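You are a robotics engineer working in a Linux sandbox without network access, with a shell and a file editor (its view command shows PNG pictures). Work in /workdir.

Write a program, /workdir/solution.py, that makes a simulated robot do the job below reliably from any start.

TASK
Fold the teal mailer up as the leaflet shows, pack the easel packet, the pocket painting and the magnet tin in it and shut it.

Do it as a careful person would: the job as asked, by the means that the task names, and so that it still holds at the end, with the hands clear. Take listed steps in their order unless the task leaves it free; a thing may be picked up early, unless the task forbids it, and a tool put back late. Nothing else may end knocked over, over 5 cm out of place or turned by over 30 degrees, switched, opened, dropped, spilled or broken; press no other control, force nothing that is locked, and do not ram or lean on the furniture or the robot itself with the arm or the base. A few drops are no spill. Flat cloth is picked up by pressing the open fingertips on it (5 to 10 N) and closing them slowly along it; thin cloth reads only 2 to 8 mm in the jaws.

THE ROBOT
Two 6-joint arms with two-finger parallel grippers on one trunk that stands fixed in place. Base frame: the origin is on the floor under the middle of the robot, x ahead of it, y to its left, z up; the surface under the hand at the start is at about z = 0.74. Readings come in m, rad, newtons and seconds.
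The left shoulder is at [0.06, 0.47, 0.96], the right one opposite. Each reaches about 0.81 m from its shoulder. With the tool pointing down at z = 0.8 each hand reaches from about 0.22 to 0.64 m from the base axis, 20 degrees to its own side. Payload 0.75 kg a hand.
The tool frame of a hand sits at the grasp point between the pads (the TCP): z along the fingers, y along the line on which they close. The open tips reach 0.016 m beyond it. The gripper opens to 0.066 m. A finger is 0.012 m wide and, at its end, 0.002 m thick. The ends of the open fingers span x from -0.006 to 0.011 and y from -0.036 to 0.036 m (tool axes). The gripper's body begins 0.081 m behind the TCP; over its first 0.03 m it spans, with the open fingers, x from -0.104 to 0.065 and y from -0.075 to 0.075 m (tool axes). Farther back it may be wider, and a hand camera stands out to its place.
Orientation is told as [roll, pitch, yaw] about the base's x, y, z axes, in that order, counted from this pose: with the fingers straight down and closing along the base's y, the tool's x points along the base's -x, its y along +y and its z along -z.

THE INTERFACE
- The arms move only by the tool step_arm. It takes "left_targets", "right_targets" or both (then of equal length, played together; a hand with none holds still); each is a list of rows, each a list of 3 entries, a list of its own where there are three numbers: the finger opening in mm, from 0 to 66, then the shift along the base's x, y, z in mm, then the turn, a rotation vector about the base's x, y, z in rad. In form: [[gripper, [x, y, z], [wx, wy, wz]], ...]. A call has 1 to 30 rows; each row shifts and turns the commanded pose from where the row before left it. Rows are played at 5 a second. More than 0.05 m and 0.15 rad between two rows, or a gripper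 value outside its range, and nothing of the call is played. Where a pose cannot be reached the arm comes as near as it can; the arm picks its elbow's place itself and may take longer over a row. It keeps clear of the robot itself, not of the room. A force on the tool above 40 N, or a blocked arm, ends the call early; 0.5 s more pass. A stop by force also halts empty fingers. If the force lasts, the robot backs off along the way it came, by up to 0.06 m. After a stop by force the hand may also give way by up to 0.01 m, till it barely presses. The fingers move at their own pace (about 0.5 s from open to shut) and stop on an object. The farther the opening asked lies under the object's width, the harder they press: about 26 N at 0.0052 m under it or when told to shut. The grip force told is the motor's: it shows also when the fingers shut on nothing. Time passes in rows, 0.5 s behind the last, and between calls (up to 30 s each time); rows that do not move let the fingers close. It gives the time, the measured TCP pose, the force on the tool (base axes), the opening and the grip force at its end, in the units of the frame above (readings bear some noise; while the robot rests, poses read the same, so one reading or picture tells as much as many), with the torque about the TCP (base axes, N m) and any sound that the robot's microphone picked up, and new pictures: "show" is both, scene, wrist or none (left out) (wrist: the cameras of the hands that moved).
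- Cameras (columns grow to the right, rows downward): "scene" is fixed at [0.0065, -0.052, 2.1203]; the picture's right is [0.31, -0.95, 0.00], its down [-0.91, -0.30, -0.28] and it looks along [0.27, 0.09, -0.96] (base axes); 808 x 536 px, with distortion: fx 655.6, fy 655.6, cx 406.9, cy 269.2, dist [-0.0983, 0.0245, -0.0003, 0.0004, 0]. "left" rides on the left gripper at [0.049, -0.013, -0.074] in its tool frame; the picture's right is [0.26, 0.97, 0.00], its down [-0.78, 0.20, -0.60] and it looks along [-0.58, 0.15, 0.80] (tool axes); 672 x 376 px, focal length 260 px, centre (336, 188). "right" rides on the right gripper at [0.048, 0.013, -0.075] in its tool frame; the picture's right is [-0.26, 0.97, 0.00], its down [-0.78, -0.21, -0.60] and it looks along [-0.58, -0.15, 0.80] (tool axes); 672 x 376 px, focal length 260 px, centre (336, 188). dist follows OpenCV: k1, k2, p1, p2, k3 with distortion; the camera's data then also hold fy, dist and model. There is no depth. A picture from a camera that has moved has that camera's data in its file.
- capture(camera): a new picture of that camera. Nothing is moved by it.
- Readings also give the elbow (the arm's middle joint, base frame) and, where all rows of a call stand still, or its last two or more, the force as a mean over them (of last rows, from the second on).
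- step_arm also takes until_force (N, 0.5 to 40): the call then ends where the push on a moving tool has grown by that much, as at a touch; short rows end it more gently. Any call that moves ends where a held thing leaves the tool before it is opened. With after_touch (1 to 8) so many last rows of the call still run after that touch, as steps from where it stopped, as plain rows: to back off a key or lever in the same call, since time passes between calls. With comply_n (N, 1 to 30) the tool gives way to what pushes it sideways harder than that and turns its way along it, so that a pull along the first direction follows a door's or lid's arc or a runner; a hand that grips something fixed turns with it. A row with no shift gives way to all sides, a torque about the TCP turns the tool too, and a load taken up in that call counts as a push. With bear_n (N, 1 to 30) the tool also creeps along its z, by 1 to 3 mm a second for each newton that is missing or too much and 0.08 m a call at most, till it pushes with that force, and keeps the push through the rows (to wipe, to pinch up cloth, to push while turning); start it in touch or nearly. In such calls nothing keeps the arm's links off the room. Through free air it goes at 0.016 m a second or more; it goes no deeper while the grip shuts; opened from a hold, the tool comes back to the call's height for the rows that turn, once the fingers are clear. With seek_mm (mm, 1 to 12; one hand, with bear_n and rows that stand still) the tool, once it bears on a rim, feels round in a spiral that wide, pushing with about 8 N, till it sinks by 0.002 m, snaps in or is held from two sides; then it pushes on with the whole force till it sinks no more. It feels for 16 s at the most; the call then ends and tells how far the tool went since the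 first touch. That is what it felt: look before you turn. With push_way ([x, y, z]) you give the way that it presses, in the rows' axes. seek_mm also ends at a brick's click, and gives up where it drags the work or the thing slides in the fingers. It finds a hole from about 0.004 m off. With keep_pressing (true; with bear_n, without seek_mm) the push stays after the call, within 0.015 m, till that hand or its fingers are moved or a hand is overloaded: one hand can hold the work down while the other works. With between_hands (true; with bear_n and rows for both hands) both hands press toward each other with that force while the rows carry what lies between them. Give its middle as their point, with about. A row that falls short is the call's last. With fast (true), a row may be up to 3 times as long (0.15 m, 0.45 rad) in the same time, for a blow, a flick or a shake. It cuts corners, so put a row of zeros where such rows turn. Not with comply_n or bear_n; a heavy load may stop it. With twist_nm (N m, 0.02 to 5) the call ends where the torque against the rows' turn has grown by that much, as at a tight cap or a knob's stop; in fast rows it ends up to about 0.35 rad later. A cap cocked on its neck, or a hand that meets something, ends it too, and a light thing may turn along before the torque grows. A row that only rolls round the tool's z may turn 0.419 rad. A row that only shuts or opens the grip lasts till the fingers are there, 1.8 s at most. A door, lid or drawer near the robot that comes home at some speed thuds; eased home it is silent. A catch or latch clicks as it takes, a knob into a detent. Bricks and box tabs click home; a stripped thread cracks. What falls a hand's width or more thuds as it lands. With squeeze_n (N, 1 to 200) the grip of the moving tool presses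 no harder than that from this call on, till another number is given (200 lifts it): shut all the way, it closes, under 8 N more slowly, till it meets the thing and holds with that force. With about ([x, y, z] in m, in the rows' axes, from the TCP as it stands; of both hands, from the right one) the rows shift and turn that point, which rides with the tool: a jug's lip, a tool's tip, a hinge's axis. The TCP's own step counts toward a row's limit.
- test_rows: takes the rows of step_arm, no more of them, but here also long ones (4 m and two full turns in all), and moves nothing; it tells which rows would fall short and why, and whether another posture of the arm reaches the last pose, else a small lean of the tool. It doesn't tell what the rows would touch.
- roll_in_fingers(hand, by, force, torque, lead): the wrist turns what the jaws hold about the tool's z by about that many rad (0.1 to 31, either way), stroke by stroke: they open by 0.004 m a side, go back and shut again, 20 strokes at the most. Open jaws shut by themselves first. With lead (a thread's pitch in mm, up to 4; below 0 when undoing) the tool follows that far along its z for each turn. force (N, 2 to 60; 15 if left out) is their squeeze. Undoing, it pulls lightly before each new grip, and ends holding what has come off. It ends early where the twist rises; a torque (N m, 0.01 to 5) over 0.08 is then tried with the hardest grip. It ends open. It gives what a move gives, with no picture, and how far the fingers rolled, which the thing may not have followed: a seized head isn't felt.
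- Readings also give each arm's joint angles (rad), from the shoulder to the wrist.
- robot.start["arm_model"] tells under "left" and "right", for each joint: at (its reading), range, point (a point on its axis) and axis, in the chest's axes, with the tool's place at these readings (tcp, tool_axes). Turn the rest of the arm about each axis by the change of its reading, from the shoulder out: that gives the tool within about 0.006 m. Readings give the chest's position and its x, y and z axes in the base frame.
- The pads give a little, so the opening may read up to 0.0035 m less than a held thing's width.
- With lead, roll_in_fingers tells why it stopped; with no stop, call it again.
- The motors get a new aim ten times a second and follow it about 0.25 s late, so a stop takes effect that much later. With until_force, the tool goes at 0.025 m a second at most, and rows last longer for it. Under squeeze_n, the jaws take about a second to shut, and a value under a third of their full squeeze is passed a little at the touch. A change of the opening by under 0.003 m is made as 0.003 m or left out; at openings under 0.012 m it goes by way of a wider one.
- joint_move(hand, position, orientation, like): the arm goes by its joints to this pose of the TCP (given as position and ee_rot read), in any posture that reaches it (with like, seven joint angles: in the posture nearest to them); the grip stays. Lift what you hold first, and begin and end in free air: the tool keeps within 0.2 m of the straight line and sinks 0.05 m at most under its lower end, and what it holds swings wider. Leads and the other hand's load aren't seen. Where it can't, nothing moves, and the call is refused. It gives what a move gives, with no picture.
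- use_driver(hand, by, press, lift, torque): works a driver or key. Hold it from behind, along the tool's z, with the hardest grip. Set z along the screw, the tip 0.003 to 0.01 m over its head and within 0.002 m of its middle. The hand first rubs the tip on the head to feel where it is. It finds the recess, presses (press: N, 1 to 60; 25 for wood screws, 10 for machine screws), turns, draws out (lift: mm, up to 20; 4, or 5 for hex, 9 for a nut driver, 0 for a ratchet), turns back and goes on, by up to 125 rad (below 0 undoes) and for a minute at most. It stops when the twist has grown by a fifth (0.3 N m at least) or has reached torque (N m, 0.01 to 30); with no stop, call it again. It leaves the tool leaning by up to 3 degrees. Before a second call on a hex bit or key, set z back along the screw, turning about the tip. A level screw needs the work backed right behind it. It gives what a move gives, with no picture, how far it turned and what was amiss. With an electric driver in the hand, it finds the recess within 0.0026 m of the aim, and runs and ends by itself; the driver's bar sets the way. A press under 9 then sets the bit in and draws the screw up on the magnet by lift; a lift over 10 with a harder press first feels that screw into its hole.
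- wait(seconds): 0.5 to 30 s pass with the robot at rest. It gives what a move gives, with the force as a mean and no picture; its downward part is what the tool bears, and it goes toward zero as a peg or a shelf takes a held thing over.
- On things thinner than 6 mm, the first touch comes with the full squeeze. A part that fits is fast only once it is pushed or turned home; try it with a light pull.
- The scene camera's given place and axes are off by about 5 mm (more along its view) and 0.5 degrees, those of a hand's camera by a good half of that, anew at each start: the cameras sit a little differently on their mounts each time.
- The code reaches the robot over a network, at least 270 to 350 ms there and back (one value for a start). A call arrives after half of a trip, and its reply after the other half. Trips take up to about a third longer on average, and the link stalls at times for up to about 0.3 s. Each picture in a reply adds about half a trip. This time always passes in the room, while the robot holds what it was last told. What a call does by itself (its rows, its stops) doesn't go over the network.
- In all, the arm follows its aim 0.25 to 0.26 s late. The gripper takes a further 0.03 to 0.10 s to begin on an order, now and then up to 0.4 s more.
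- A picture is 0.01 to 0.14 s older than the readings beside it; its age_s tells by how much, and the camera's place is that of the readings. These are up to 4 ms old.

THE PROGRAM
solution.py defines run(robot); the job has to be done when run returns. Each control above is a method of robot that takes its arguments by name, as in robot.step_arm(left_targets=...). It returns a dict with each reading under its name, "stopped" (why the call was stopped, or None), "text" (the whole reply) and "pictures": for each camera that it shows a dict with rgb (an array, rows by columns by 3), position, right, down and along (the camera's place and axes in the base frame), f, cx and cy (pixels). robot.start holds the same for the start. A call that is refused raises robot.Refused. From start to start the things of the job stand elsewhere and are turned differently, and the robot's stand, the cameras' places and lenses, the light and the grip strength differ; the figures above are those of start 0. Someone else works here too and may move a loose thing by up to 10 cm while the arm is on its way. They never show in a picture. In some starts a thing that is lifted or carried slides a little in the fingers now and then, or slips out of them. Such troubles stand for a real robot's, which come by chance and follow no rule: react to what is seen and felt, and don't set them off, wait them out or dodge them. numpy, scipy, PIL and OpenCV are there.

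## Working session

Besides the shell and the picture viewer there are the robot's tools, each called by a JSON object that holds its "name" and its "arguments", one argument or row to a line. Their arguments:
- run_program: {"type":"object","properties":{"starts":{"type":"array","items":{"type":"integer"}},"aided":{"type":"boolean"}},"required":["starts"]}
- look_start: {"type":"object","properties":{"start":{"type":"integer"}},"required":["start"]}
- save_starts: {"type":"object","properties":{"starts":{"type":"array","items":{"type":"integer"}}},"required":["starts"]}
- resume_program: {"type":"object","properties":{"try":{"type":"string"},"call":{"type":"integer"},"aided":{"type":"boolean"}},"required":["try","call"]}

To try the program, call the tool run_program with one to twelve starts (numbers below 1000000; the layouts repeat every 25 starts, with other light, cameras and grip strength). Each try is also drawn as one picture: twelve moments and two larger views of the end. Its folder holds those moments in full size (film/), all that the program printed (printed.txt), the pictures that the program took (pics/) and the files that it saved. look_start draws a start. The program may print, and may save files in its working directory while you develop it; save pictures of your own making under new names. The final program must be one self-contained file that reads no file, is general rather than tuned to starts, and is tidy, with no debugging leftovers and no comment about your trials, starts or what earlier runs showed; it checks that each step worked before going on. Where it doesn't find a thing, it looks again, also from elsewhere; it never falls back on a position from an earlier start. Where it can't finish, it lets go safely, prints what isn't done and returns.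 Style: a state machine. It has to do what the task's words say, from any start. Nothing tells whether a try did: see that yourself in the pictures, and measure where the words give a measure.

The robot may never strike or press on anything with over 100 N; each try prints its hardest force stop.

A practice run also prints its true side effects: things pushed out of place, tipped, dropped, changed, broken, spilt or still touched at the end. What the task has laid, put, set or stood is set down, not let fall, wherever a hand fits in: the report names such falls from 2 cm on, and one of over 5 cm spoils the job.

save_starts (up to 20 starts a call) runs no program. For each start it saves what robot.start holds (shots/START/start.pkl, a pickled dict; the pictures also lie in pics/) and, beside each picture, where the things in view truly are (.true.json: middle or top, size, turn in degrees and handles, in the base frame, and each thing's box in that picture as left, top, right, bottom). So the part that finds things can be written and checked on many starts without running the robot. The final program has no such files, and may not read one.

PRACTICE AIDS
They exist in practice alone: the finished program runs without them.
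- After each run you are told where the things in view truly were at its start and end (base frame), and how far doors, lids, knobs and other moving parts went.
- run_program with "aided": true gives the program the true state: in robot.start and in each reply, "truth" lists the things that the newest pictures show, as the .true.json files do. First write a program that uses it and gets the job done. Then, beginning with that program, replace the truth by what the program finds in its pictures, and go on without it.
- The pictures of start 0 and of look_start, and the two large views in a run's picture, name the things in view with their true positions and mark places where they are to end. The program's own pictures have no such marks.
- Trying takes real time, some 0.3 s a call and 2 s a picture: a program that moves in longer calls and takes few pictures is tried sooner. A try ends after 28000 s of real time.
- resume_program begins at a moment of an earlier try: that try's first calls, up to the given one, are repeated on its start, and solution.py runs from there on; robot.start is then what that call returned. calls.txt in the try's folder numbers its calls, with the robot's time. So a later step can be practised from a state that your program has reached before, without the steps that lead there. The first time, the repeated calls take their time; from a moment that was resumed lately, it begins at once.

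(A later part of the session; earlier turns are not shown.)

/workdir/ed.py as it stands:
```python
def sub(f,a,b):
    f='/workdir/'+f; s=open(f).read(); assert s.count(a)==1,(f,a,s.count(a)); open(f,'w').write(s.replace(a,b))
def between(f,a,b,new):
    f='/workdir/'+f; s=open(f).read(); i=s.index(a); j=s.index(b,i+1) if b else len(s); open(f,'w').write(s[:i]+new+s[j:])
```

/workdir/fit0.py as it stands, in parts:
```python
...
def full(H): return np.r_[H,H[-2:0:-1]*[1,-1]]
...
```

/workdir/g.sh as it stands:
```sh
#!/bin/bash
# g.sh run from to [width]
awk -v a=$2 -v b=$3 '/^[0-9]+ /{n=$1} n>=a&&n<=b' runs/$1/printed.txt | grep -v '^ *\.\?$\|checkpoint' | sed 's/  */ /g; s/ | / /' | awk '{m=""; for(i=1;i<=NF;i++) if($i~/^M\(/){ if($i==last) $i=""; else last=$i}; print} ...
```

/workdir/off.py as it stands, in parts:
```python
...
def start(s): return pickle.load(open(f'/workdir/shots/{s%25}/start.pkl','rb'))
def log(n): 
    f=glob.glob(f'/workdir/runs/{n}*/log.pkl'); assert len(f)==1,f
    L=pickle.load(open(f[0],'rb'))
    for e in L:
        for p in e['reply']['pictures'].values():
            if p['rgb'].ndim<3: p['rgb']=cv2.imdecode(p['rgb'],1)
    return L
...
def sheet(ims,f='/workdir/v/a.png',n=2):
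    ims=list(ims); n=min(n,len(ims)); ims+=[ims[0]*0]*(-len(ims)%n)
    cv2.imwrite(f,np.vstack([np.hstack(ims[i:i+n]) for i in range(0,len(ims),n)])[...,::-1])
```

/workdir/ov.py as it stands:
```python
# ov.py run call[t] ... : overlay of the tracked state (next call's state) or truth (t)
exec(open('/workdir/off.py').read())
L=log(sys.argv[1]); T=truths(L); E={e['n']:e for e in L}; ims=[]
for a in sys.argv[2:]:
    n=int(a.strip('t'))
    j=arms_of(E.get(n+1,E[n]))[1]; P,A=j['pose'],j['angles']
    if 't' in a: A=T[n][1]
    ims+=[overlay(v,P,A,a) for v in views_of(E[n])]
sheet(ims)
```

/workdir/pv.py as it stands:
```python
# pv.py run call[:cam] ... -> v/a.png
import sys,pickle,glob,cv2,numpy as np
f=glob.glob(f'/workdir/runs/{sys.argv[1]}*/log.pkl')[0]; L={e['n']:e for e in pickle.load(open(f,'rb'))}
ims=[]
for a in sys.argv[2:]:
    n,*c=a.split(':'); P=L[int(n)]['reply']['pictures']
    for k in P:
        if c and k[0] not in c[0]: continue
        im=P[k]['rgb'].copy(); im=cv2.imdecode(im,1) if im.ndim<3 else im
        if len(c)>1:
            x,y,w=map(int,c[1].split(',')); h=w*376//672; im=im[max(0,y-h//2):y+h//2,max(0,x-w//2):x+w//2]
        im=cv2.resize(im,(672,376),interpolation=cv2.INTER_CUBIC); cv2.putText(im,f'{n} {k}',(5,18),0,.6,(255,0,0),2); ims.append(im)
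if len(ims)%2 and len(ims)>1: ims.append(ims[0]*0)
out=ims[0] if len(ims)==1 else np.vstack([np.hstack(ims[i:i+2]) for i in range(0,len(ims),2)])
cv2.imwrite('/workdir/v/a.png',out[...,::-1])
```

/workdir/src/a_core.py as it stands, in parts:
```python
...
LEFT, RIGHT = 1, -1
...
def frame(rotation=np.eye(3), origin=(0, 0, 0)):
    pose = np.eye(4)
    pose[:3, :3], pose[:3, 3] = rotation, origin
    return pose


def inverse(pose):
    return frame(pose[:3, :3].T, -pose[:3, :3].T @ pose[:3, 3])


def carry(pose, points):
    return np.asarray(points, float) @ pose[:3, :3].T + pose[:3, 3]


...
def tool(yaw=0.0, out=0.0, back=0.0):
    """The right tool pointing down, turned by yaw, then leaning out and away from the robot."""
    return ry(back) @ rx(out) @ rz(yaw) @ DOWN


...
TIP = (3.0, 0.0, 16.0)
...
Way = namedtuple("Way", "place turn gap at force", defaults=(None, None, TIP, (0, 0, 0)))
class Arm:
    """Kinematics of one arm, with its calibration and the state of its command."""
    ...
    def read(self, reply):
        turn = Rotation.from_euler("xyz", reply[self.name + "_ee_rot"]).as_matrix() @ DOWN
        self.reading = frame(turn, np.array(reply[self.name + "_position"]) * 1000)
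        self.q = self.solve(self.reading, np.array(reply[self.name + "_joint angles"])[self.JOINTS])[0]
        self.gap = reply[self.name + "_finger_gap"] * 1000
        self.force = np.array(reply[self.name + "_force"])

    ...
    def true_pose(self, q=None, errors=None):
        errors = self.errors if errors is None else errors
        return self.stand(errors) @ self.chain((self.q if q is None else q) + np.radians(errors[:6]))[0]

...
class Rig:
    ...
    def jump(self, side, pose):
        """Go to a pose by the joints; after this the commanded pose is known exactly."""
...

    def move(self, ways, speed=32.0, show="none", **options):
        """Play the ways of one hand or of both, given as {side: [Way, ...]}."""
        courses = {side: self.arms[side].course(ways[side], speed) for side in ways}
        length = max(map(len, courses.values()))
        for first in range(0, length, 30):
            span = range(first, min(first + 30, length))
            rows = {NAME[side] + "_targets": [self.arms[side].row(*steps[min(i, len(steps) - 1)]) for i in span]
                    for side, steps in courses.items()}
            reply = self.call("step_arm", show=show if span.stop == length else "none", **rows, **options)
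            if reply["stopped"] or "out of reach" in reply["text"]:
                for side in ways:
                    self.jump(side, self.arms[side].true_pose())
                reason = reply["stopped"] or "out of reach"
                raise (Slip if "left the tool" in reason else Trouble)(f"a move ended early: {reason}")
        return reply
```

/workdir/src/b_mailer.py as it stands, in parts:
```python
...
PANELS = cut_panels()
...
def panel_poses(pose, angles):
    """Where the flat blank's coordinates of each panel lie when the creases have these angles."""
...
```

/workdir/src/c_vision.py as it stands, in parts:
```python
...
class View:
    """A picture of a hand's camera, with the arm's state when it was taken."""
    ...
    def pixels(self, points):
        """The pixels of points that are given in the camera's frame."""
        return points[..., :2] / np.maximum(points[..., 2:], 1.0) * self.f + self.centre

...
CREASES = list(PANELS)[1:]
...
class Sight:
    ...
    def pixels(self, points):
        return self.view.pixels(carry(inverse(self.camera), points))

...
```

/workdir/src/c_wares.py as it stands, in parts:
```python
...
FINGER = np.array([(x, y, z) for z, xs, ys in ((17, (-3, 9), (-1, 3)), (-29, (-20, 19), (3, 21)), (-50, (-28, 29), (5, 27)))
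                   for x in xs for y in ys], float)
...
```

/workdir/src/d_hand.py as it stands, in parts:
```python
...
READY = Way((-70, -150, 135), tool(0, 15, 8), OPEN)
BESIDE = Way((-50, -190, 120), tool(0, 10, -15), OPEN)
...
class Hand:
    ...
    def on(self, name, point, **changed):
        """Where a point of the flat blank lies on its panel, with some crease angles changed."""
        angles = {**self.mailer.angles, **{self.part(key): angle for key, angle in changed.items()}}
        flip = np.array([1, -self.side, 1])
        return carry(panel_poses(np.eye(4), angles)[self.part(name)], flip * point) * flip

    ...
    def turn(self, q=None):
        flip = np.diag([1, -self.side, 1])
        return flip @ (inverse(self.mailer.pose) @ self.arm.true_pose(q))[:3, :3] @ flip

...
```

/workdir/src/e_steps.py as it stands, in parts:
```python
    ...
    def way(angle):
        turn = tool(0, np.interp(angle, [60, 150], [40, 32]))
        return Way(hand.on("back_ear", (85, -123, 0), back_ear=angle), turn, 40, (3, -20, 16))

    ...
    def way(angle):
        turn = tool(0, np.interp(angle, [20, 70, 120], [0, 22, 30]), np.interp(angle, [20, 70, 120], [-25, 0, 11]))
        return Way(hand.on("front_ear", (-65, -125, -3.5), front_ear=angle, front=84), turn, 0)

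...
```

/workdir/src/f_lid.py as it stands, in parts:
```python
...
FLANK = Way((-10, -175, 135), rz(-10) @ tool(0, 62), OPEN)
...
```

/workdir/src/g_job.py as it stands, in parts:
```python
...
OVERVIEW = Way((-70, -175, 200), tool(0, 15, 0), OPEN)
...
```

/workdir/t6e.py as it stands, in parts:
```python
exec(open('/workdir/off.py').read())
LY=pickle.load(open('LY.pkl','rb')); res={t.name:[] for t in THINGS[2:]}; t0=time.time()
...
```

```bash
cd /workdir && cat dry.py && ./g.sh 050_start1 79 104 150
```

```text
# kinematic dry run of solution.py (built with a STATE): reach + clearances per move
import sys,os
exec(open('/workdir/solution.py').read())
def boxpts(x,y,z,st=7):
    g=[np.linspace(a,b,max(2,int(abs(b-a)/st)+1)) for a,b in (x,y,z)]
    P=np.stack(np.meshgrid(*g,indexing='ij'),-1); m=np.zeros(P.shape[:3],bool); m[[0,-1]]=1; m[:,[0,-1]]=1; m[:,:,[0,-1]]=1
    return P[m]
def parts(side,gap):
    f=[]
    for z in np.arange(-10,-71,-5.):
        x0=np.interp(z,[-70,-55,-50,16],[-20,-20,-27,-1.4]); x1=np.interp(z,[-70,-55,-45,-33,16],[20,20,28,18,7.5])
        o=np.interp(z,[-70,-50,-29,16],[25,25,19.5,2]); i=np.interp(z,[-50,16],[6.5,0])
        f+=[(x,s*(gap/2+y),z) for x in np.linspace(x0,x1,5) for y in (i,(i+o)/2,o) for s in (1,-1)]
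    return dict(fing=np.array(f),**BODY_[side])
BODY_={s:dict(rail=boxpts((-28,28),(-75,75),(-98,-72)),d405=boxpts((-115,-60),(-24,24),(-138,-92)),cam=boxpts((40,65),(-s*13-18,-s*13+18),(-95,-70)),wrist=boxpts((-30,30),(-30,30),(-220,-98),12)) for s in (1,-1)}
def panel_dist(P,pose,outline):
    L=carry(inverse(pose),P); a=outline; b=np.roll(a,-1,0); d=b-a
    t=np.clip(((L[:,None,:2]-a)*d).sum(2)/(d*d).sum(1),0,1); e=np.linalg.norm(L[:,None,:2]-a-t[...,None]*d,axis=2).min(1)
    x,y=L[:,:1],L[:,1:2]; ins=(((a[:,1]>y)!=(b[:,1]>y))&(x<d[:,0]*(y-a[:,1])/(d[:,1]+1e-9)+a[:,0])).sum(1)%2==1
    return np.hypot(np.where(ins,0,e),np.maximum(abs(L[:,2]-1.45)-1.45,0)).min()
def dry_move(self,ways,speed=32.,show='none',**o):
    job=DEV['job'].mailer; C={s:self.arms[s].course(ways[s],speed) for s in ways}; n=max(map(len,C.values())); near={}; Q={s:[] for s in C}
    def note(k,d,lim):
        if d<lim: near[k]=min(near.get(k,99),round(float(d)))
    seq=DEV.pop('seq',None) or [job.angles]
    for i in range(n):
        if DEV.get('fast') and i<n-1:
            for s in C: Q[s].append(C[s][min(i,len(C[s])-1)][0])
            continue
        MP=DEV['blank'] if job.pose is None else job.pose; PP=panel_poses(MP,seq[min(len(seq)-1,int((i+.5)/n*len(seq)))])
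        for s in C: self.arms[s].row(*C[s][min(i,len(C[s])-1)]); self.arms[s].q=self.arms[s].aimed; self.arms[s].gap=self.arms[s].gap_aimed or 5.5; self.clicks=2; Q[s].append(self.arms[s].q)
        G={s:{k:carry(a.true_pose(),v) for k,v in parts(s,a.gap_aimed).items()} for s,a in self.arms.items()}
        from scipy.spatial import cKDTree
        note('hands',cKDTree(np.vstack(list(G[1].values()))).query(np.vstack(list(G[-1].values())))[0].min(),35)
        for s in C:
            for k,P in G[s].items():
                note(k+'/board',P[:,2].min()-BOARD_Z,8 if k=='fing' else 20); note(k+'/plate',np.maximum(P[:,0]-178,P[:,2]-836).min(),15)
                for name,p in PANELS.items():
                    if not DEV.get('fast'): note(k+'/'+name,panel_dist(P,PP[name],p.outline),3 if k=='fing' else 10)
    DEV['n']+=1
    note('WRIST%',100*min(q[4] for s in C for q in Q[s]),33); note('ELBOW%',100*min(q[2] for s in C for q in Q[s]),55)
    step_name(); fn=DEV['step']
    if DEV.get('fast'): near.pop('fing/board',0)
    DEV['rows']=DEV.get('rows',0)+n+4
    print(DEV['n'],fn,*[f"{NAME[s][0]}{carry(inverse(MP)@self.arms[s].true_pose(),TIP).round()} ro{Q[s][-1][5]:.1f}" for s in C],near or '')
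    return self.reply
_on=Hand.on
def dry_on(self,name,point,**o):
    DEV.setdefault('seq',[]).append({**self.mailer.angles,**{self.part(k):v for k,v in o.items()}}); return _on(self,name,point,**o)
Hand.on=dry_on; Hand.view=lambda s: None
def dry_call(self,c,**a):
    for arm in self.arms.values(): arm.q=arm.aimed
    return self.reply
Rig.move=dry_move; Rig.call=dry_call; DEV['dry']=True
def in_hand(h,t,held): return held
def lies_inside(*a): return True
def checkpoint(n): pass
_aside=set_aside
def set_aside(hand,thing,pose,goal,others):
    print('ASIDE',thing.name[:5],I3(pose[:2,3]),round(yaw_of(pose)),'->',I3(goal[:2,3]),round(yaw_of(goal)),'.'); _aside(hand,thing,pose,goal,others); DEV['things'][thing.name]=goal
LY=pickle.load(open('/workdir/LY.pkl','rb'))
def search_blank(v): return DEV['blank']
def fit_blank(v,g): return 1,1
def calibrate(s,p): return p,1
Hand.view=lambda s: namedtuple('V','arm')(s.arm)
os.chdir('/tmp'); DEV['fast']=len(sys.argv)>2
for s in map(int,sys.argv[1:] or [22]):
    class R: start=pickle.load(open(f'/workdir/shots/{s}/start.pkl','rb'))
    P=lambda t,z,d=0: frame(rz(t['yaw']+d),[*(np.array(t['centre'][:2])*1000),BOARD_Z+z])
    DEV.update(n=0,rows=0,blank=P(LY[s]['teal mailer'],0,90),things={t.name:P(LY[s][t.name],16) for t in THINGS}); print('#### layout',s,I3(DEV['blank'][:2,3]),'.')
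    run(R); print('rows',DEV['rows'])
79 l(-70,148,136) e(0,-2,1) F(3,-4,-2) g65.9 M(352,-1)y0 
 see (346,2)y1 
80 pinch_ear r(71,-84,89) e(-2,1,-1) F(-4,-5,0) g49.7 
 see (346,1)y0 B=-2 
81 r(78,-84,31) e(0,1,1) F(-4,-5,0) g49.7 
82 r(79,-84,31) e(0,1,1) F(-6,-5,0) g2.0 
83 raise_back r(50,-87,39) e(3,-2,1) F(1,2,4) g2.0 M(332,-2)y-1 TILT1 B=15 
84 M(331,-2)y-1 TILT1 
85 r(67,-80,39) e(0,5,2) F(-5,-4,4) g2.0 M(335,2)y1 TILT13 B=2 Lid=11 
86 r(68,-80,39) e(1,5,3) F(2,2,0) g49.9 M(331,3)y1 B=1 Lid=-1 
87 r(60,-131,108) e(0,-1,-2) F(3,4,-2) g49.9 
 see (323,5)y1 B=-0 Lid=0 
88 pinch_ear r(74,-84,90) e(1,1,0) F(-3,-4,0) g49.9 
 see (324,4)y1 B=-1 
89 r(78,-84,31) e(0,1,0) F(-5,-6,1) g49.9 
90 r(79,-83,30) e(1,2,0) F(-5,-5,2) g2.0 
91 raise_back r(51,-87,39) e(5,-2,1) F(1,2,5) g2.0 M(317,1)y-1 B=24 
92 
93 r(69,-82,37) e(2,3,1) F(-4,-4,2) g2.0 M(316,3)y1 TILT18 B=8 Lid=10 
94 r(69,-82,37) e(2,3,1) F(1,2,0) g49.9 M(313,3)y1 TILT7 Lid=-1 
95 r(61,-131,109) e(1,-1,-1) F(4,4,-1) g49.9  TILT7
 see (306,5)y1 B=0[7] Lid=-0 
96 pinch_ear r(74,-85,90) e(1,0,0) F(-4,-5,1) g49.9  TILT7
 see (306,4)y2 B=-0[7] 
97 r(77,-84,30) e(-1,1,-1) F(-5,-6,1) g49.9  TILT7
98 r(77,-83,30) e(-1,2,-1) F(-4,-4,2) g2.0 M(313,4)y1 TILT7 
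99 raise_back r(49,-87,38) e(3,-2,0) F(1,0,3) g2.0 M(314,2)y0 B=48 
100 
101 r(67,-84,36) e(1,1,-1) F(-3,-4,1) g2.0 M(310,2)y2 TILT6 B=21 
102 r(66,-84,36) e(0,1,-1) F(-1,-1,0) g49.9 M(309,2)y1 
103 r(61,-130,109) e(1,0,-1) F(4,4,-2) g49.9 
 see (302,4)y2 B=21 Lid=-0 
Trouble in the step 'raise the back wall': the back wall does not stay up.
104 back_off l(-24,150,138) e(0,1,3) F(0,-1,1) g65.9 
```

```bash
cd /workdir && for s in 5 8 12 20 22; do echo == $s; awk '/^-- raise_back_wall/{p=1} /^-- raise_front_wall|^Trouble/{p=0} p' runs/050_start$s/printed.txt | grep -v "checkpoint" | sed 's/  */ /g' | grep -v "^[0-9]* l(" | head -22 | cut -c1-110; done
```

```text
== 5
-- raise_back_wall
 see (344,3)y1 
95 pinch_ear r(72,-85,90) e(-1,0,1) F(-5,-6,0) g49.7 | M(343,6)y1 
 see (345,3)y1 B=-1 
96 r(79,-86,30) e(0,-1,0) F(-7,-5,0) g49.7 | M(343,6)y1 
97 r(79,-85,30) e(0,0,0) F(-6,-5,1) g2.0 | M(342,4)y1 
98 raise_back r(51,-88,40) e(4,-3,2) F(1,1,5) g2.0 | M(341,4)y0 B=40 
99 | M(341,4)y0 
100 r(69,-87,36) e(1,-2,0) F(-5,-5,1) g2.0 | M(336,3)y2 TILT9 B=17 
101 r(69,-86,36) e(1,-1,0) F(-5,-5,1) g50.3 | M(338,3)y1 TILT16 
102 r(61,-132,109) e(1,-2,-1) F(5,5,-1) g50.3 | M(338,3)y1 TILT16 
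 see (337,1)y1 B=0[16] Lid=-0 
103 pinch_ear r(73,-87,90) e(0,-2,-1) F(-6,-5,0) g50.3 | M(338,3)y1 TILT16 
 see (338,1)y1 B=-0[16] 
104 r(78,-86,31) e(0,-1,0) F(-5,-6,2) g50.3 | M(338,3)y1 TILT16 
105 r(78,-85,31) e(0,0,1) F(-4,-3,0) g2.0 | M(337,2)y2 TILT16 
106 raise_back r(48,-87,39) e(2,-2,1) F(0,0,5) g2.0 | M(339,2)y1 B=52 
107 | M(339,2)y1 
108 r(68,-85,37) e(1,0,1) F(-4,-5,2) g2.0 | M(336,2)y2 TILT4 B=23 
109 r(68,-85,37) e(1,0,0) F(-3,-3,1) g49.7 | M(335,2)y2 
110 r(60,-132,110) e(0,-2,0) F(5,4,-1) g49.7 | M(335,2)y2 
 see (337,1)y2 B=23 Lid=0 
== 8
-- raise_back_wall
 see (293,1)y0 
70 pinch_ear r(71,-83,90) e(-2,2,0) F(-3,-4,0) g50.0 | M(292,0)y0 
 see (294,0)y0 B=-1 
71 r(77,-85,32) e(-1,0,2) F(-5,-5,1) g50.0 | M(292,0)y0 
72 r(78,-84,31) e(-1,1,1) F(-4,-4,1) g1.8 | M(292,0)y0 
73 raise_back r(47,-85,40) e(0,0,1) F(0,0,4) g1.8 | M(294,-1)y0 B=51 
74 | M(294,-1)y0 
75 r(68,-84,37) e(0,1,1) F(-3,-4,2) g1.8 | M(292,-1)y0 TILT4 B=22 
76 r(68,-83,37) e(1,2,1) F(-1,-2,2) g49.7 | M(292,-1)y0 
77 r(60,-131,111) e(0,-1,1) F(4,4,-1) g49.7 | M(292,-1)y0 
 see (293,0)y0 B=22 Lid=1 
78 - l(-3,210,134) e(-1,0,-1) F(-3,3,0) g65.7 | M(292,-1)y0 
79 pinch_ear r(48,-84,96) e(-2,1,1) F(-2,-5,0) g49.7 | M(292,-1)y0 
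 see (294,-1)y0 B=22 
80 r(64,-84,37) e(0,1,0) F(-4,-4,0) g49.7 | M(292,-1)y0 
81 r(64,-83,38) e(0,2,1) F(-2,-3,1) g1.8 | M(292,-1)y1 
82 slide_by_ear r(129,-93,38) e(-1,2,1) F(-5,-6,0) g1.8 | M(357,-11)y1 
83 r(64,-84,38) e(0,1,1) F(-4,-5,1) g49.7 | M(357,-11)y1 
84 r(49,-83,94) e(0,2,-1) F(4,5,-2) g49.7 | M(357,-11)y1 
 see (359,-11)y1 B=22 
85 withdraw r(49,-79,111) e(0,2,1) F(0,0,-2) g49.7 | M(357,-11)y1 
== 12
-- raise_back_wall
 see (344,-3)y0 
109 pinch_ear r(73,-84,89) e(0,1,-1) F(-4,-5,0) g49.9 | M(343,-1)y0 
 see (345,-4)y0 B=-2 Lid=3[-0] 
110 r(78,-85,30) e(-1,0,0) F(-6,-5,1) g49.9 | M(343,-1)y0 
111 r(78,-85,30) e(-1,0,0) F(-7,-6,2) g1.9 | M(344,-1)y1 
112 raise_back r(51,-87,39) e(4,-2,1) F(2,1,3) g1.9 | M(332,-1)y-1 B=26 
113 | M(331,-2)y-1 
114 r(69,-86,36) e(1,-1,0) F(-4,-5,2) g1.9 | M(332,-2)y1 TILT16 B=10 Lid=4 
115 r(69,-85,36) e(1,0,-1) F(-4,-4,0) g50.5 | M(330,-2)y1 TILT9 Lid=-1 
116 r(60,-130,109) e(0,0,-1) F(5,4,-2) g50.5 | M(330,-2)y1 TILT9 
 see (330,-5)y0 B=0[9] Lid=-0 
117 pinch_ear r(73,-86,90) e(0,-1,-1) F(-4,-6,0) g50.5 | M(330,-2)y1 TILT9 
 see (330,-6)y0 B=-1[9] 
118 r(78,-85,31) e(0,0,0) F(-6,-6,1) g50.5 | M(330,-2)y1 TILT9 
119 r(79,-85,31) e(1,0,1) F(-6,-6,1) g1.9 | M(329,-3)y1 TILT9 
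120 raise_back r(48,-86,40) e(3,-1,2) F(0,0,6) g1.9 | M(330,-4)y0 B=50 
121 | M(330,-4)y0 
122 r(68,-85,37) e(1,0,0) F(-4,-5,1) g1.9 | M(327,-4)y1 TILT5 B=22 
123 r(68,-86,36) e(2,-1,-1) F(-3,-6,1) g50.3 | M(327,-4)y1 
124 r(62,-132,109) e(2,-2,-1) F(4,5,-1) g50.3 | M(327,-4)y1 
 see (327,-7)y1 B=22 Lid=1 
== 20
-- raise_back_wall
 see (296,-3)y-1 
103 pinch_ear r(72,-85,90) e(-1,0,0) F(-4,-5,0) g50.0 | M(299,-7)y-1 
 see (297,-4)y-1 B=-2 
104 r(77,-84,29) e(-2,1,0) F(-5,-5,1) g50.0 | M(299,-7)y-1 
105 r(77,-84,30) e(-2,1,0) F(-4,-3,2) g1.9 | M(299,-6)y-1 
106 raise_back r(48,-87,38) e(1,-2,-1) F(1,2,3) g2.2 | M(278,-7)y-2 TILT1 B=16 
107 | M(278,-8)y-2 TILT1 
108 r(66,-84,36) e(-2,1,0) F(-4,-5,2) g2.2 | M(281,-7)y0 TILT4 B=-3 Lid=7 
109 r(67,-83,36) e(-1,2,0) F(-2,-2,1) g50.0 | M(280,-7)y0 TILT2 B=2 Lid=-0 
110 r(59,-132,110) e(-1,-2,0) F(3,3,-2) g50.0 | M(280,-7)y0 TILT2 
 see (278,-4)y0 B=0 Lid=0 
111 pinch_ear r(74,-86,91) e(0,-1,0) F(-3,-4,0) g50.0 | M(280,-7)y0 TILT2 
 see (278,-5)y0 B=-0 
112 r(77,-84,30) e(-1,1,0) F(-4,-5,1) g50.0 | M(280,-7)y0 TILT2 
113 r(77,-83,30) e(-1,2,0) F(-4,-5,3) g1.9 | M(280,-6)y0 TILT2 
114 raise_back r(47,-87,39) e(2,-2,1) F(0,0,5) g2.2 | M(275,-7)y-1 B=38 
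115 | M(274,-7)y-1 
116 r(66,-86,34) e(-1,-1,-3) F(-3,-5,1) g1.9 | M(270,-10)y1 TILT6 B=11 
117 r(65,-85,34) e(-2,0,-2) F(-2,-4,0) g50.3 | M(270,-9)y1 TILT7 
118 r(58,-131,109) e(-2,-1,-1) F(3,3,-1) g50.3 | M(270,-9)y1 TILT7 
 see (267,-7)y1 B=4[11] Lid=0 
== 22
-- raise_back_wall
 see (345,-1)y-0 
80 pinch_ear r(75,-86,88) e(2,-1,-1) F(-3,-5,1) g49.5 | M(342,1)y0 
 see (345,-3)y-0 B=-1 
81 r(78,-85,29) e(0,0,-1) F(-5,-5,1) g49.5 | M(342,1)y0 
82 r(78,-84,29) e(0,1,-1) F(-5,-4,2) g1.8 | M(342,1)y0 
83 raise_back r(49,-86,39) e(2,-1,0) F(1,0,3) g1.8 | M(345,0)y-1 B=50 
84 | M(345,0)y-1 
85 r(69,-84,36) e(1,1,0) F(-3,-4,1) g1.8 | M(343,1)y0 TILT4 B=22 
86 r(69,-84,36) e(2,1,-1) F(-2,-2,2) g50.5 | M(343,1)y0 
87 r(60,-131,109) e(0,-1,-1) F(3,4,-1) g50.5 | M(343,1)y0 
 see (345,-3)y-1 B=22 Lid=1 
88 pinch_ear r(70,-85,97) e(2,0,0) F(-5,-5,0) g50.5 | M(343,1)y0 
 see (346,-2)y-0 B=22 
89 r(63,-83,38) e(1,2,1) F(-5,-6,1) g50.5 | M(343,1)y0 
90 r(64,-83,38) e(1,2,1) F(-5,-4,1) g1.8 | M(343,3)y0 
91 raise_back r(28,-84,27) e(1,1,2) F(-1,1,5) g1.8 | M(346,2)y-1 B=84 
92 | M(346,2)y-1 
93 r(54,-83,40) e(2,2,1) F(-4,-4,1) g1.8 | M(345,3)y0 B=39 
94 r(54,-83,39) e(2,2,1) F(-2,-1,0) g49.5 | M(345,4)y0 
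95 r(61,-131,110) e(1,-1,0) F(5,4,-1) g49.5 | M(345,4)y0 
 see (347,0)y-1 B=38 Lid=1 
```

```bash
cd /workdir && cp -r src /tmp/src_ctx7a; for s in 1 5 8 12 20 22; do echo == $s; awk '/^-- lock_right_wall/{p=1} /^-- lock_left_wall|^Trouble/{if(p)exit} p' runs/050_start$s/printed.txt | grep -v "checkpoint" | sed 's/  */ /g' | grep "hold_back\|pinch_ear\| B=\|RT=\|see" | cut -c1-120; done
```

```text
== 1
214 pinch_ear l(82,98,107) e(-2,2,1) F(-6,6,0) g49.7 | M(371,-10)y1 
 see (364,-6)y1 B=37 
217 hold_back l(36,90,52) e(1,2,-1) F(0,-2,12) g2.0 | M(376,-9)y3 LBe=78 B=90 
 see (369,-8)y4 
 see (370,-8)y4 F=86 
== 5
200 pinch_ear l(83,97,106) e(-1,0,0) F(-6,4,-1) g49.6 | M(364,-4)y2 
 see (366,-6)y1 B=38 misfit 0.17
203 hold_back l(38,90,53) e(2,2,0) F(1,-1,13) g2.0 | M(370,-3)y4 B=90 
 see (372,-6)y4 
 see (372,-6)y4 F=87 
212 r(-8,-99,82) e(1,-4,-1) F(-3,-6,1) g20.1 | M(370,-4)y5 RT=2 RI=19 RO=90 
213 r(-6,-83,68) e(4,0,3) F(-4,-5,5) g20.3 | M(370,-4)y5 RT=83 RI=30 RBe=92 
214 r(-7,-72,21) e(4,-1,2) F(-3,-5,4) g36.5 | M(370,-4)y5 RI=54 RFe=91 RT=98 RBe=90 
215 set_tabs r(-7,-79,21) e(3,5,4) F(-2,-2,4) g20.4 | M(370,-4)y4 RI=84 RT=84 
216 r(-7,-80,20) e(3,5,3) F(0,1,5) g19.8 | M(370,-4)y4 RI=87 RT=81 
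221 r(-9,-85,16) e(1,-1,-1) F(-3,-4,1) g8.5 | M(371,-4)y5 RI=109 RT=71 
223 r(-9,-85,5) e(1,-1,-3) F(1,1,16) g9.0 | M(371,-4)y5 RI=100 RT=80 ['heard: click, click']
 see (373,-7)y5 RFE=90 RBE=90 RO=90 RT=90[80] RI=90[99] 
231 r(-4,-81,73) e(1,2,1) F(-6,-2,18) g0.0 | M(371,-4)y5 RT=84 RI=96 
== 8
176 pinch_ear l(94,97,104) e(-1,0,1) F(-7,5,0) g49.7 | M(362,-9)y1 TILT20 
 see (361,-6)y0 B=13[33] LBE=82[90] LO=-4[0] 
179 hold_back l(39,88,59) e(2,-1,5) F(1,-1,18) g1.9 | M(365,-11)y3 TILT2 LBe=77 B=88 
 see (367,-9)y3 LO=-4[0] 
182 r(-63,-61,52) e(-6,1,-3) F(-7,-7,1) g0.0 | M(369,-8)y6 F=82 LFe=91 B=85 
 see (370,-7)y6 F=82 LFE=94[91] LBE=80[76] LO=-4[1] 
== 12
271 pinch_ear l(83,97,104) e(0,0,-2) F(-5,4,0) g49.9 | M(361,-2)y1 
 see (363,-5)y0 B=38 
274 hold_back l(40,89,55) e(5,1,2) F(2,-2,16) g1.9 | M(365,-2)y2 B=90 
 see (368,-6)y1 
 see (367,-7)y3 F=86 
281 roll_side r(-1,-209,122) e(0,2,-2) F(-5,-2,1) g20.1 | M(367,-3)y3 B=91 
283 r(-8,-99,81) e(1,-4,-2) F(-3,-7,1) g19.6 | M(366,-3)y3 RT=2 RI=20 RO=90 RW=-3 
284 r(-4,-82,72) e(5,1,7) F(-4,-7,10) g19.9 | M(367,-3)y3 RT=64 RI=40 RBe=98 
285 r(-7,-71,20) e(4,-1,1) F(-4,-6,5) g38.2 | M(367,-3)y3 RI=78 RFe=90 RT=74 RBe=89 
286 set_tabs r(-9,-83,17) e(1,2,0) F(-3,-4,1) g8.3 | M(366,-1)y3 RI=110 RT=70 
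290 r(-11,-83,6) e(-1,2,-2) F(1,1,2) g37.9 | M(366,-1)y2 RI=103 RT=64 
291 r(-12,-69,18) e(-2,1,-1) F(3,6,-3) g37.9 | M(366,-1)y2 RI=95 RO=88 RT=59 
292 r(-10,-83,17) e(0,2,0) F(-1,-2,-1) g8.5 | M(366,-1)y3 RO=90 RI=115 RT=65 
294 r(-10,-83,9) e(0,2,1) F(3,3,16) g8.9 | M(366,-1)y3 RI=113 RT=67 
296 r(-10,-83,8) e(0,1,0) F(1,2,3) g37.6 | M(366,-1)y3 RI=105 RT=63 
297 r(-12,-69,19) e(-2,1,0) F(3,5,-3) g37.9 | M(366,-1)y3 RI=96 RO=88 RT=57 
298 r(-9,-83,17) e(1,2,0) F(-2,-4,1) g8.5 | M(366,-1)y3 RO=90 RI=115 RT=64 
300 r(-9,-83,9) e(1,1,1) F(1,1,19) g8.7 | M(366,-1)y3 RI=113 RT=67 
302 r(-10,-84,7) e(0,0,-1) F(1,0,2) g37.6 | M(366,-1)y3 RI=106 RT=62 
303 r(-12,-70,18) e(-1,0,-1) F(3,6,-2) g37.6 | M(366,-1)y3 RI=97 RO=88 RT=57 
304 r(-14,-70,95) e(-2,-1,0) F(-1,-1,-4) g37.6 | M(365,-1)y2 RT=40 RI=70 RO=86 
 see (366,-5)y2 RFE=90 RBE=90 RO=87 RT=90[40] RI=90[70] 
307 r(-5,-81,78) e(0,2,6) F(-6,-7,9) g0.0 | M(365,-1)y2 RT=48 RI=68 
308 r(-4,-80,77) e(1,3,5) F(-5,-3,13) g0.0 | M(365,-1)y2 RT=57 RI=62 RW=-1 
309 r(-4,-79,75) e(1,4,3) F(-2,-2,18) g0.0 | M(365,-1)y2 RT=69 
310 r(-4,-79,75) e(1,4,3) F(0,2,23) g0.0 | M(365,-1)y2 RT=71 RI=57 
311 r(-13,-81,101) e(0,2,4) F(3,4,-3) g0.0 | M(365,-1)y2 RI=61 RT=40 RO=51 
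== 20
242 pinch_ear l(76,97,107) e(-2,1,-1) F(-4,4,0) g50.0 | M(368,-8)y1 
 see (367,-4)y1 B=41 misfit 0.16
245 hold_back l(35,91,52) e(-1,3,-1) F(1,2,14) g1.9 | M(373,-7)y5 LBe=77 B=90 
 see (371,-4)y5 
 see (371,-4)y5 F=85 
254 r(-9,-98,80) e(0,-3,-3) F(-5,-7,3) g19.2 | M(374,-7)y5 RT=4 RI=20 RO=90 
255 r(-6,-83,69) e(4,-1,4) F(-2,-5,6) g19.6 | M(374,-7)y5 RT=76 RI=34 RBe=99 
256 r(-9,-71,19) e(2,-1,0) F(-4,-6,3) g38.5 | M(374,-7)y5 RI=56 RT=94 RBe=91 
257 set_tabs r(-9,-80,19) e(1,4,2) F(-2,-2,2) g18.9 | M(374,-7)y4 RI=89 RFe=90 RT=80 RBe=90 
263 r(-12,-85,15) e(-2,0,-2) F(-4,-4,1) g8.5 | M(373,-6)y4 RI=108 RT=72 
265 r(-11,-85,7) e(-1,0,-1) F(2,0,18) g9.2 | M(373,-6)y4 RI=100 RT=80 ['heard: click, click']
 see (371,-3)y5 RFE=90 RBE=90 RO=90 RT=90[80] RI=90[99] 
272 r(-7,-80,74) e(-2,3,2) F(-6,-6,13) g0.0 | M(373,-6)y4 RT=82 RI=98 RO=90 
273 r(-7,-80,73) e(-2,3,1) F(-5,-3,21) g0.0 | M(373,-6)y4 RT=85 RI=96 
== 22
177 pinch_ear l(85,98,107) e(2,1,0) F(-5,4,0) g49.6 | M(360,-3)y1 
 see (363,-5)y1 B=38 
180 hold_back l(38,89,54) e(2,0,2) F(1,0,15) g1.8 | M(364,-3)y3 B=90 
 see (367,-7)y2 
 see (367,-7)y3 F=86 
189 r(-6,-98,81) e(4,-3,-2) F(-4,-7,2) g20.0 | M(365,-4)y3 RT=5 RI=20 RO=90 
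190 r(-4,-82,69) e(6,1,4) F(-3,-5,5) g20.4 | M(365,-3)y3 RT=80 RI=31 RBe=98 
191 r(-4,-70,22) e(6,0,4) F(-2,-6,5) g38.6 | M(365,-3)y3 RI=50 RFe=90 RT=99 RBe=90 
192 set_tabs r(-4,-84,21) e(6,1,4) F(-3,-5,6) g8.3 | M(365,-2)y3 RI=108 RT=72 
194 r(-5,-84,7) e(5,1,-1) F(4,3,14) g9.3 | M(365,-2)y3 RI=99 RT=81 F=88 ['heard: click, click']
 see (367,-5)y2 RFE=90 RBE=90 RO=90 RT=90[81] RI=90[98] 
202 r(-4,-77,74) e(1,6,2) F(0,2,16) g0.0 | M(365,-2)y2 RT=86 RI=94 
203 r(-4,-78,73) e(1,5,1) F(0,0,22) g0.0 | M(365,-2)y2 RT=95 RI=86 
```

```bash
cd /workdir && cat > /tmp/p.py <<'E'
exec(open('/workdir/ed.py').read())
sub('src/a_core.py','''    def move(self, ways, speed=32.0''','''    def regain(self, moving):
        """A stop resets the commands of both arms: set them anew, and let a hand that holds the card press on."""
        holds = {}
        for side, arm in self.arms.items():
            if side not in moving and arm.load.any():
                aimed = arm.true_pose(arm.aimed)
                holds[side] = [Way(carry(aimed, TIP), aimed[:3, :3], force=arm.load * share) for share in (0.5, 1)]
            self.jump(side, arm.true_pose())
        if holds:
            self.move(holds)

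    def move(self, ways, speed=32.0''')
sub('src/a_core.py','''                for side in ways:
                    self.jump(side, self.arms[side].true_pose())
''','''                self.regain(ways)
''')
E
python /tmp/p.py; python ov.py 050_start20 380; ./g.sh 050_start20 372 381
```

```text
372 r(-27,-256,25) e(-2,-1,-3) F(1,-1,2) g38.9 M(376,-7)y5 
373 l(-52,191,121) e(-2,1,1) F(1,-1,-1) g64.4 
 see (373,-3)y4 RT=90[85] RI=90[94] 
374 r(-4,-1,90) e(-4,-1,-2) F(-3,-5,0) g38.9 
 find easel 0.96 (364,-5,97) y95 [(370,-8,97) y95 t17]
375 set_down r(5,0,41) e(-1,0,1) F(0,0,4) g38.9 
376 r(9,0,43) e(3,0,3) F(1,2,6) g52.2 
377 r(7,0,91) e(-2,0,-1) F(-2,0,-3) g52.5 
378 pack r(-16,-1,101) e(-1,-1,-4) F(4,7,-1) g65.9 
 find easel 0.96 (374,-3,43) y94 [(378,-6,43) y94 t0]
379 r(-53,-189,118) e(-3,1,-2) F(2,4,-1) g65.9 
380 r(-53,-189,118) e(-3,1,-2) F(-3,-3,0) g65.9 
 see (373,-3)y4 RT=90[85] RI=90[94] misfit 0.29
Trouble in the step 'pack the magnet tin, the pocket painting and the easel packet': the mailer does not look as expected.
381 back_off l(-53,192,122) e(-2,2,2) F(1,-2,-1) g64.4 
```

View /workdir/v/a.png

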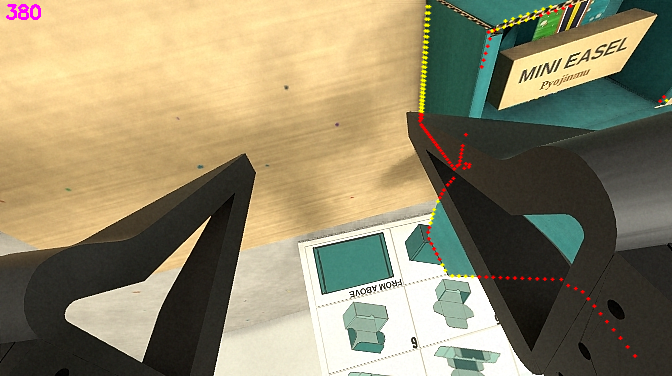

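```bash
cd /workdir && cat > rv.py <<'E'
# synthetic views: rv(list of (way, angles, label))
exec(open('/workdir/off.py').read())
_S=start(0); _A=Arm(RIGHT,_S); _V=View(_S['pictures']['right'],_A)
def render(way,ang,txt=''):
    T=frame(way.turn,np.array(way.place)-way.turn@np.array(way.at)); C=inverse(T@_V.mount)
    im=np.full((376,672,3),(220,190,140),np.uint8)
    def poly(P,col,line=None):
        Q=carry(C,P)
        if (Q[:,2]<5).all(): return
        px=np.clip(_V.pixels(Q),-5000,5000).astype(np.int32); cv2.fillPoly(im,[px],col)
        if line: cv2.polylines(im,[px],True,line,1)
    poly([(245,-150,0),(245,150,0),(375,150,165),(375,-150,165)],(250,250,250))
    PP=panel_poses(np.eye(4),{**dict.fromkeys(CREASES,0.),**ang})
    O={k:carry(PP[k],np.insert(p.outline,2,1.5,axis=1)) for k,p in PANELS.items()}
    for k in sorted(O,key=lambda k:-np.linalg.norm(carry(C,O[k]).mean(0))-1e3*(k=='floor')): poly(O[k],(30,130,130),(0,0,0))
    for f in (1,-1):
        cv2.fillConvexPoly(im,cv2.convexHull(_V.pixels(carry(inverse(_V.mount),(FINGER+[0,(way.gap if way.gap is not None else 66)/2,0])*[1,f,1])).astype(np.int32)),(60,60,60))
    cv2.putText(im,txt,(5,28),0,1,(255,0,255),2); return cv2.resize(im,None,fx=.5,fy=.5,interpolation=cv2.INTER_AREA)
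BOX={c:90. for c in CREASES if c not in ('lid','flap') and 'wing' not in c}
E
cat > /tmp/a.py <<'E'
exec(open('/workdir/rv.py').read())
W=[(BESIDE,'BESIDE'),(READY,'READY'),(FLANK,'FLANK'),(OVERVIEW,'OVER'),
(Way((-50,-190,120),tool(50,10,-15),66),'B50'),(Way((-50,-190,120),tool(70,10,-15),66),'B70'),(Way((-40,-170,140),tool(65,15,-15),66),'B65h'),(Way((-30,-150,170),tool(65,20,-15),66),'B65hh'),
(Way((-10,-175,135),tool(80,30,0),66),'F80'),(Way((0,-175,175),tool(80,30,-10),66),'F80h'),(Way((-70,-175,200),tool(60,15,0),66),'O60'),(Way((-70,-150,135),tool(50,15,8),66),'R50')]
sheet([render(w,BOX,t) for w,t in W],n=4)
E
python /tmp/a.py; ./g.sh 050_start5 325 356 120
```

```text
325 r(-24,-258,26) e(1,-3,0) F(4,3,-3) g38.7 M(373,-3)y6 
326 l(-51,191,122) e(-1,1,2) F(0,-1,0) g64.2 
 see (375,-5)y5 RT=90[85] RI=90[94] 
327 r(0,-2,90) e(0,-2,-2) F(-5,-8,1) g38.7 
 find easel 0.96 (371,-6,97) y-85 [(371,-2,97) y-85 t17]
328 set_down r(5,-2,42) e(1,-1,2) F(-1,-1,6) g38.7 
329 r(9,-3,44) e(5,-1,4) F(0,-1,8) g52.1 
330 r(8,-4,91) e(0,-1,-2) F(-1,0,-3) g52.7 
331 pack r(-15,-5,103) e(0,-5,-2) F(1,1,-2) g65.7 
 find easel 0.96 (380,-8,43) y-85 [(377,-4,43) y-84 t0]
332 r(-49,-191,120) e(1,-1,0) F(3,5,-1) g65.7 
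333 r(-50,-191,118) e(0,-1,-2) F(-4,-3,0) g65.7 
 see (375,-5)y6 RT=90[85] RI=90[94] 
-- fold_lid_parts
334 hold_wall r(-47,-85,89) e(1,0,-2) F(-2,-4,2) g39.7 
 see (375,-6)y6 RT=90[85] RI=90[94] 
335 r(-6,-85,53) e(0,0,-2) F(-2,-3,3) g39.7 
336 r(-5,-84,53) e(1,1,-2) F(-2,-4,3) g8.7 M(374,-3)y6 
337 r(-4,-84,53) e(2,1,-2) F(-2,-2,8) g8.7 M(374,-2)y6 
338 - l(-11,176,132) e(-1,1,-3) F(2,-1,2) g64.2 
339 fold_wing l(-11,176,133) e(-1,1,-2) F(1,-1,2) g64.2 
 see (376,-5)y6 Lid=0 RT=90[85] RI=90[96] 
340 l(73,103,100) e(0,-3,1) F(-6,2,2) g0.0 
341 l(49,59,99) e(15,9,0) F(-1,8,3) g0.0 M(365,0)y11 TILT1 LW=26 Lid=9 
342 M(365,-1)y11 TILT1 
343 l(31,99,100) e(2,0,0) F(-4,2,2) g0.0 M(360,1)y13 LW=12 
344 l(-9,176,137) e(1,1,2) F(4,-1,-1) g65.5 M(364,1)y11 Lid=0 
 see (366,-2)y11 Lid=2 LW=65[12] RT=90[85] RI=90[96] 
345 l(-11,175,137) e(-1,0,2) F(4,-2,-2) g65.5 
 see (366,-2)y11 Lid=2 LW=65[12] RT=90[85] RI=90[96] 
346 l(40,108,98) e(5,3,-1) F(-5,6,2) g0.0 M(369,1)y8 TILT2 LW=22 
347 l(32,46,96) e(-5,-1,-3) F(-6,4,2) g0.0 M(374,-1)y5 TILT1 LW=116 
348 M(375,-1)y5 TILT1 
349 l(29,98,99) e(1,-1,0) F(-3,2,1) g0.0  TILT1 LW=66
350 l(-10,175,137) e(0,0,2) F(4,-1,-1) g66.0  Lid=-2
 see (379,-5)y6 Lid=-1 LW=65 RT=90[85] RI=90[96] 
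351 - l(-49,190,120) e(1,0,0) F(-2,4,-1) g66.0 
352 leave_wall r(-8,-85,52) e(2,1,-3) F(-1,-2,1) g8.7 M(375,-2)y5 
353 r(-8,-85,52) e(2,0,-3) F(-1,-3,1) g35.7 
354 r(-44,-87,83) e(2,-2,-1) F(3,4,-4) g35.7 
355 r(-48,-192,121) e(2,-2,1) F(-1,0,-3) g65.7 
Trouble in the step 'fold the lid's wings and tuck flap': a wing does not stay in.
356 back_off l(-47,189,121) e(3,-1,1) F(-1,3,0) g66.0 
```

View /workdir/v/a.png

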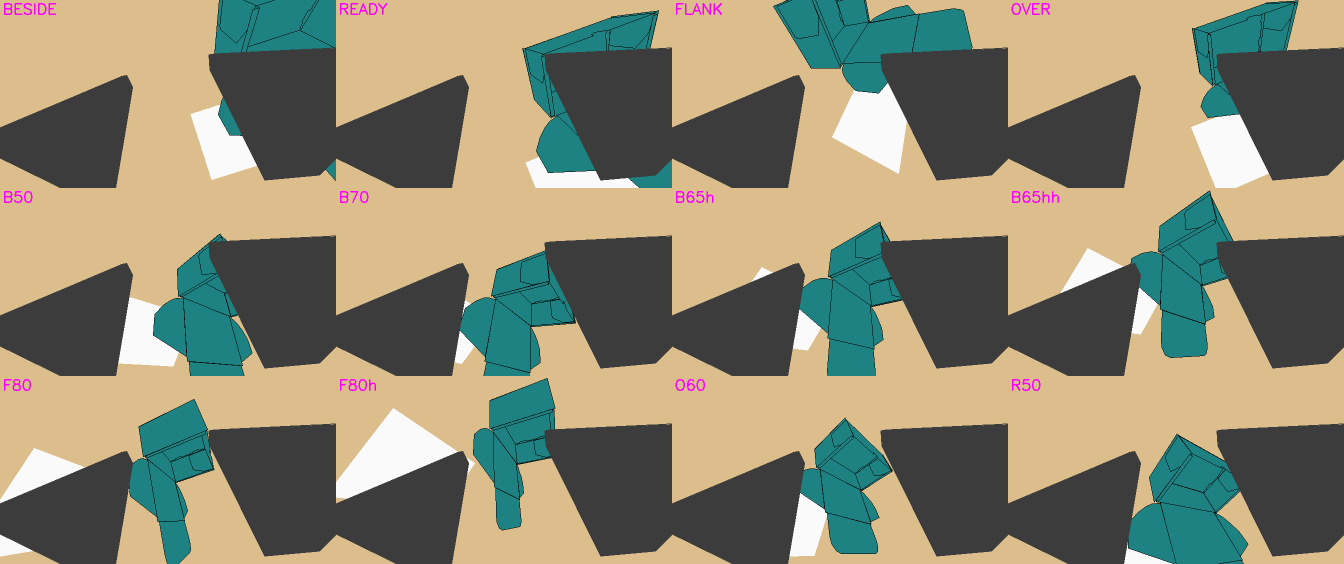

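```bash
cd /workdir
grep -h "find magnet" runs/050*/printed.txt | awk '$3>0.3 && $3<0.93' | head -20; cat t6.py; python pv.py 050_start1 112:l; cp v/a.png v/b.png; python pv.py 050_start12 175:l; python -c "
import cv2,numpy as np
cv2.imwrite('v/a.png',np.hstack([cv2.imread('v/b.png'),cv2.imread('v/a.png')]))"
```

```text
   find magnet 0.64 (393,420,8) y1 [(398,412,8) y-54 t0]
   find magnet 0.60 (393,420,8) y1 [(398,412,8) y-54 t0]
   find magnet 0.84 (505,85,8) y0 [(503,89,8) y-89 t0]
   find magnet 0.87 (507,83,37) y1 [(506,87,37) y-89 t1]
   find magnet 0.68 (280,287,8) y1 [(276,285,8) y-89 t0]
   find magnet 0.84 (281,283,8) y1 [(276,285,8) y-89 t0]
   find magnet 0.66 (280,287,8) y1 [(276,286,8) y-89 t0]
   find magnet 0.81 (280,284,8) y0 [(276,286,8) y-89 t0]
   find magnet 0.67 (280,287,8) y-0 [(276,286,8) y-89 t0]
   find magnet 0.84 (281,283,8) y1 [(276,286,8) y-89 t0]
   find magnet 0.69 (280,287,8) y3 [(276,286,8) y-89 t0]
   find magnet 0.82 (281,284,8) y0 [(276,286,8) y-89 t0]
   find magnet 0.69 (277,296,8) y1 [(281,289,8) y-119 t0]
   find magnet 0.74 (280,290,8) y-0 [(281,289,8) y-119 t0]
exec(open('/workdir/off.py').read())
LY=pickle.load(open('LY.pkl','rb')); res={t.name:[] for t in THINGS}; t0=time.time()
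for s in range(0,25,int(sys.argv[1])):
    S=start(s)
    for side in NAME:
        v=View(S['pictures'][NAME[side]],Arm(side,S))
        g=search_blank(v); f=None if g is None else fit_blank(v,g)
        if not f: continue
        m=LY[s]['teal mailer']; cam=frame(rz(m['yaw']+90),[*(np.array(m['centre'][:2])*1000),BOARD_Z])@f[0]
        D=v.pose()@inverse(cam)
        for th in THINGS:
            sc,P=find_thing(th,v,D@frame(origin=(400,side*250,BOARD_Z+16)),300); P=inverse(D)@P; t=LY[s][th.name]
            T=frame(rz(t['yaw']),[*(np.array(t['centre'][:2])*1000),BOARD_Z+16])
            vis=(sample(unhidden(v),v.pixels(carry(inverse(cam)@T,th.points)))[...,3]>.99).mean()*(abs(T[1,3]-side*250)<300)
            res[th.name].append((sc,vis,*nudge_of(inverse(T)@P)[[0,1,5]],s))
print(time.time()-t0)
for n,r in res.items():
    r=np.array(r); ok=np.hypot(r[:,2],r[:,3])<12
    print(n,'hits',np.sort(r[ok,0]),'\n bias',np.median(r[ok,2:5],0),'\n false',np.sort(r[~ok,0])[-10:],'\n missed',r[~ok&(r[:,1]>.5)][:,[0,1,5]].round(2).tolist())
```

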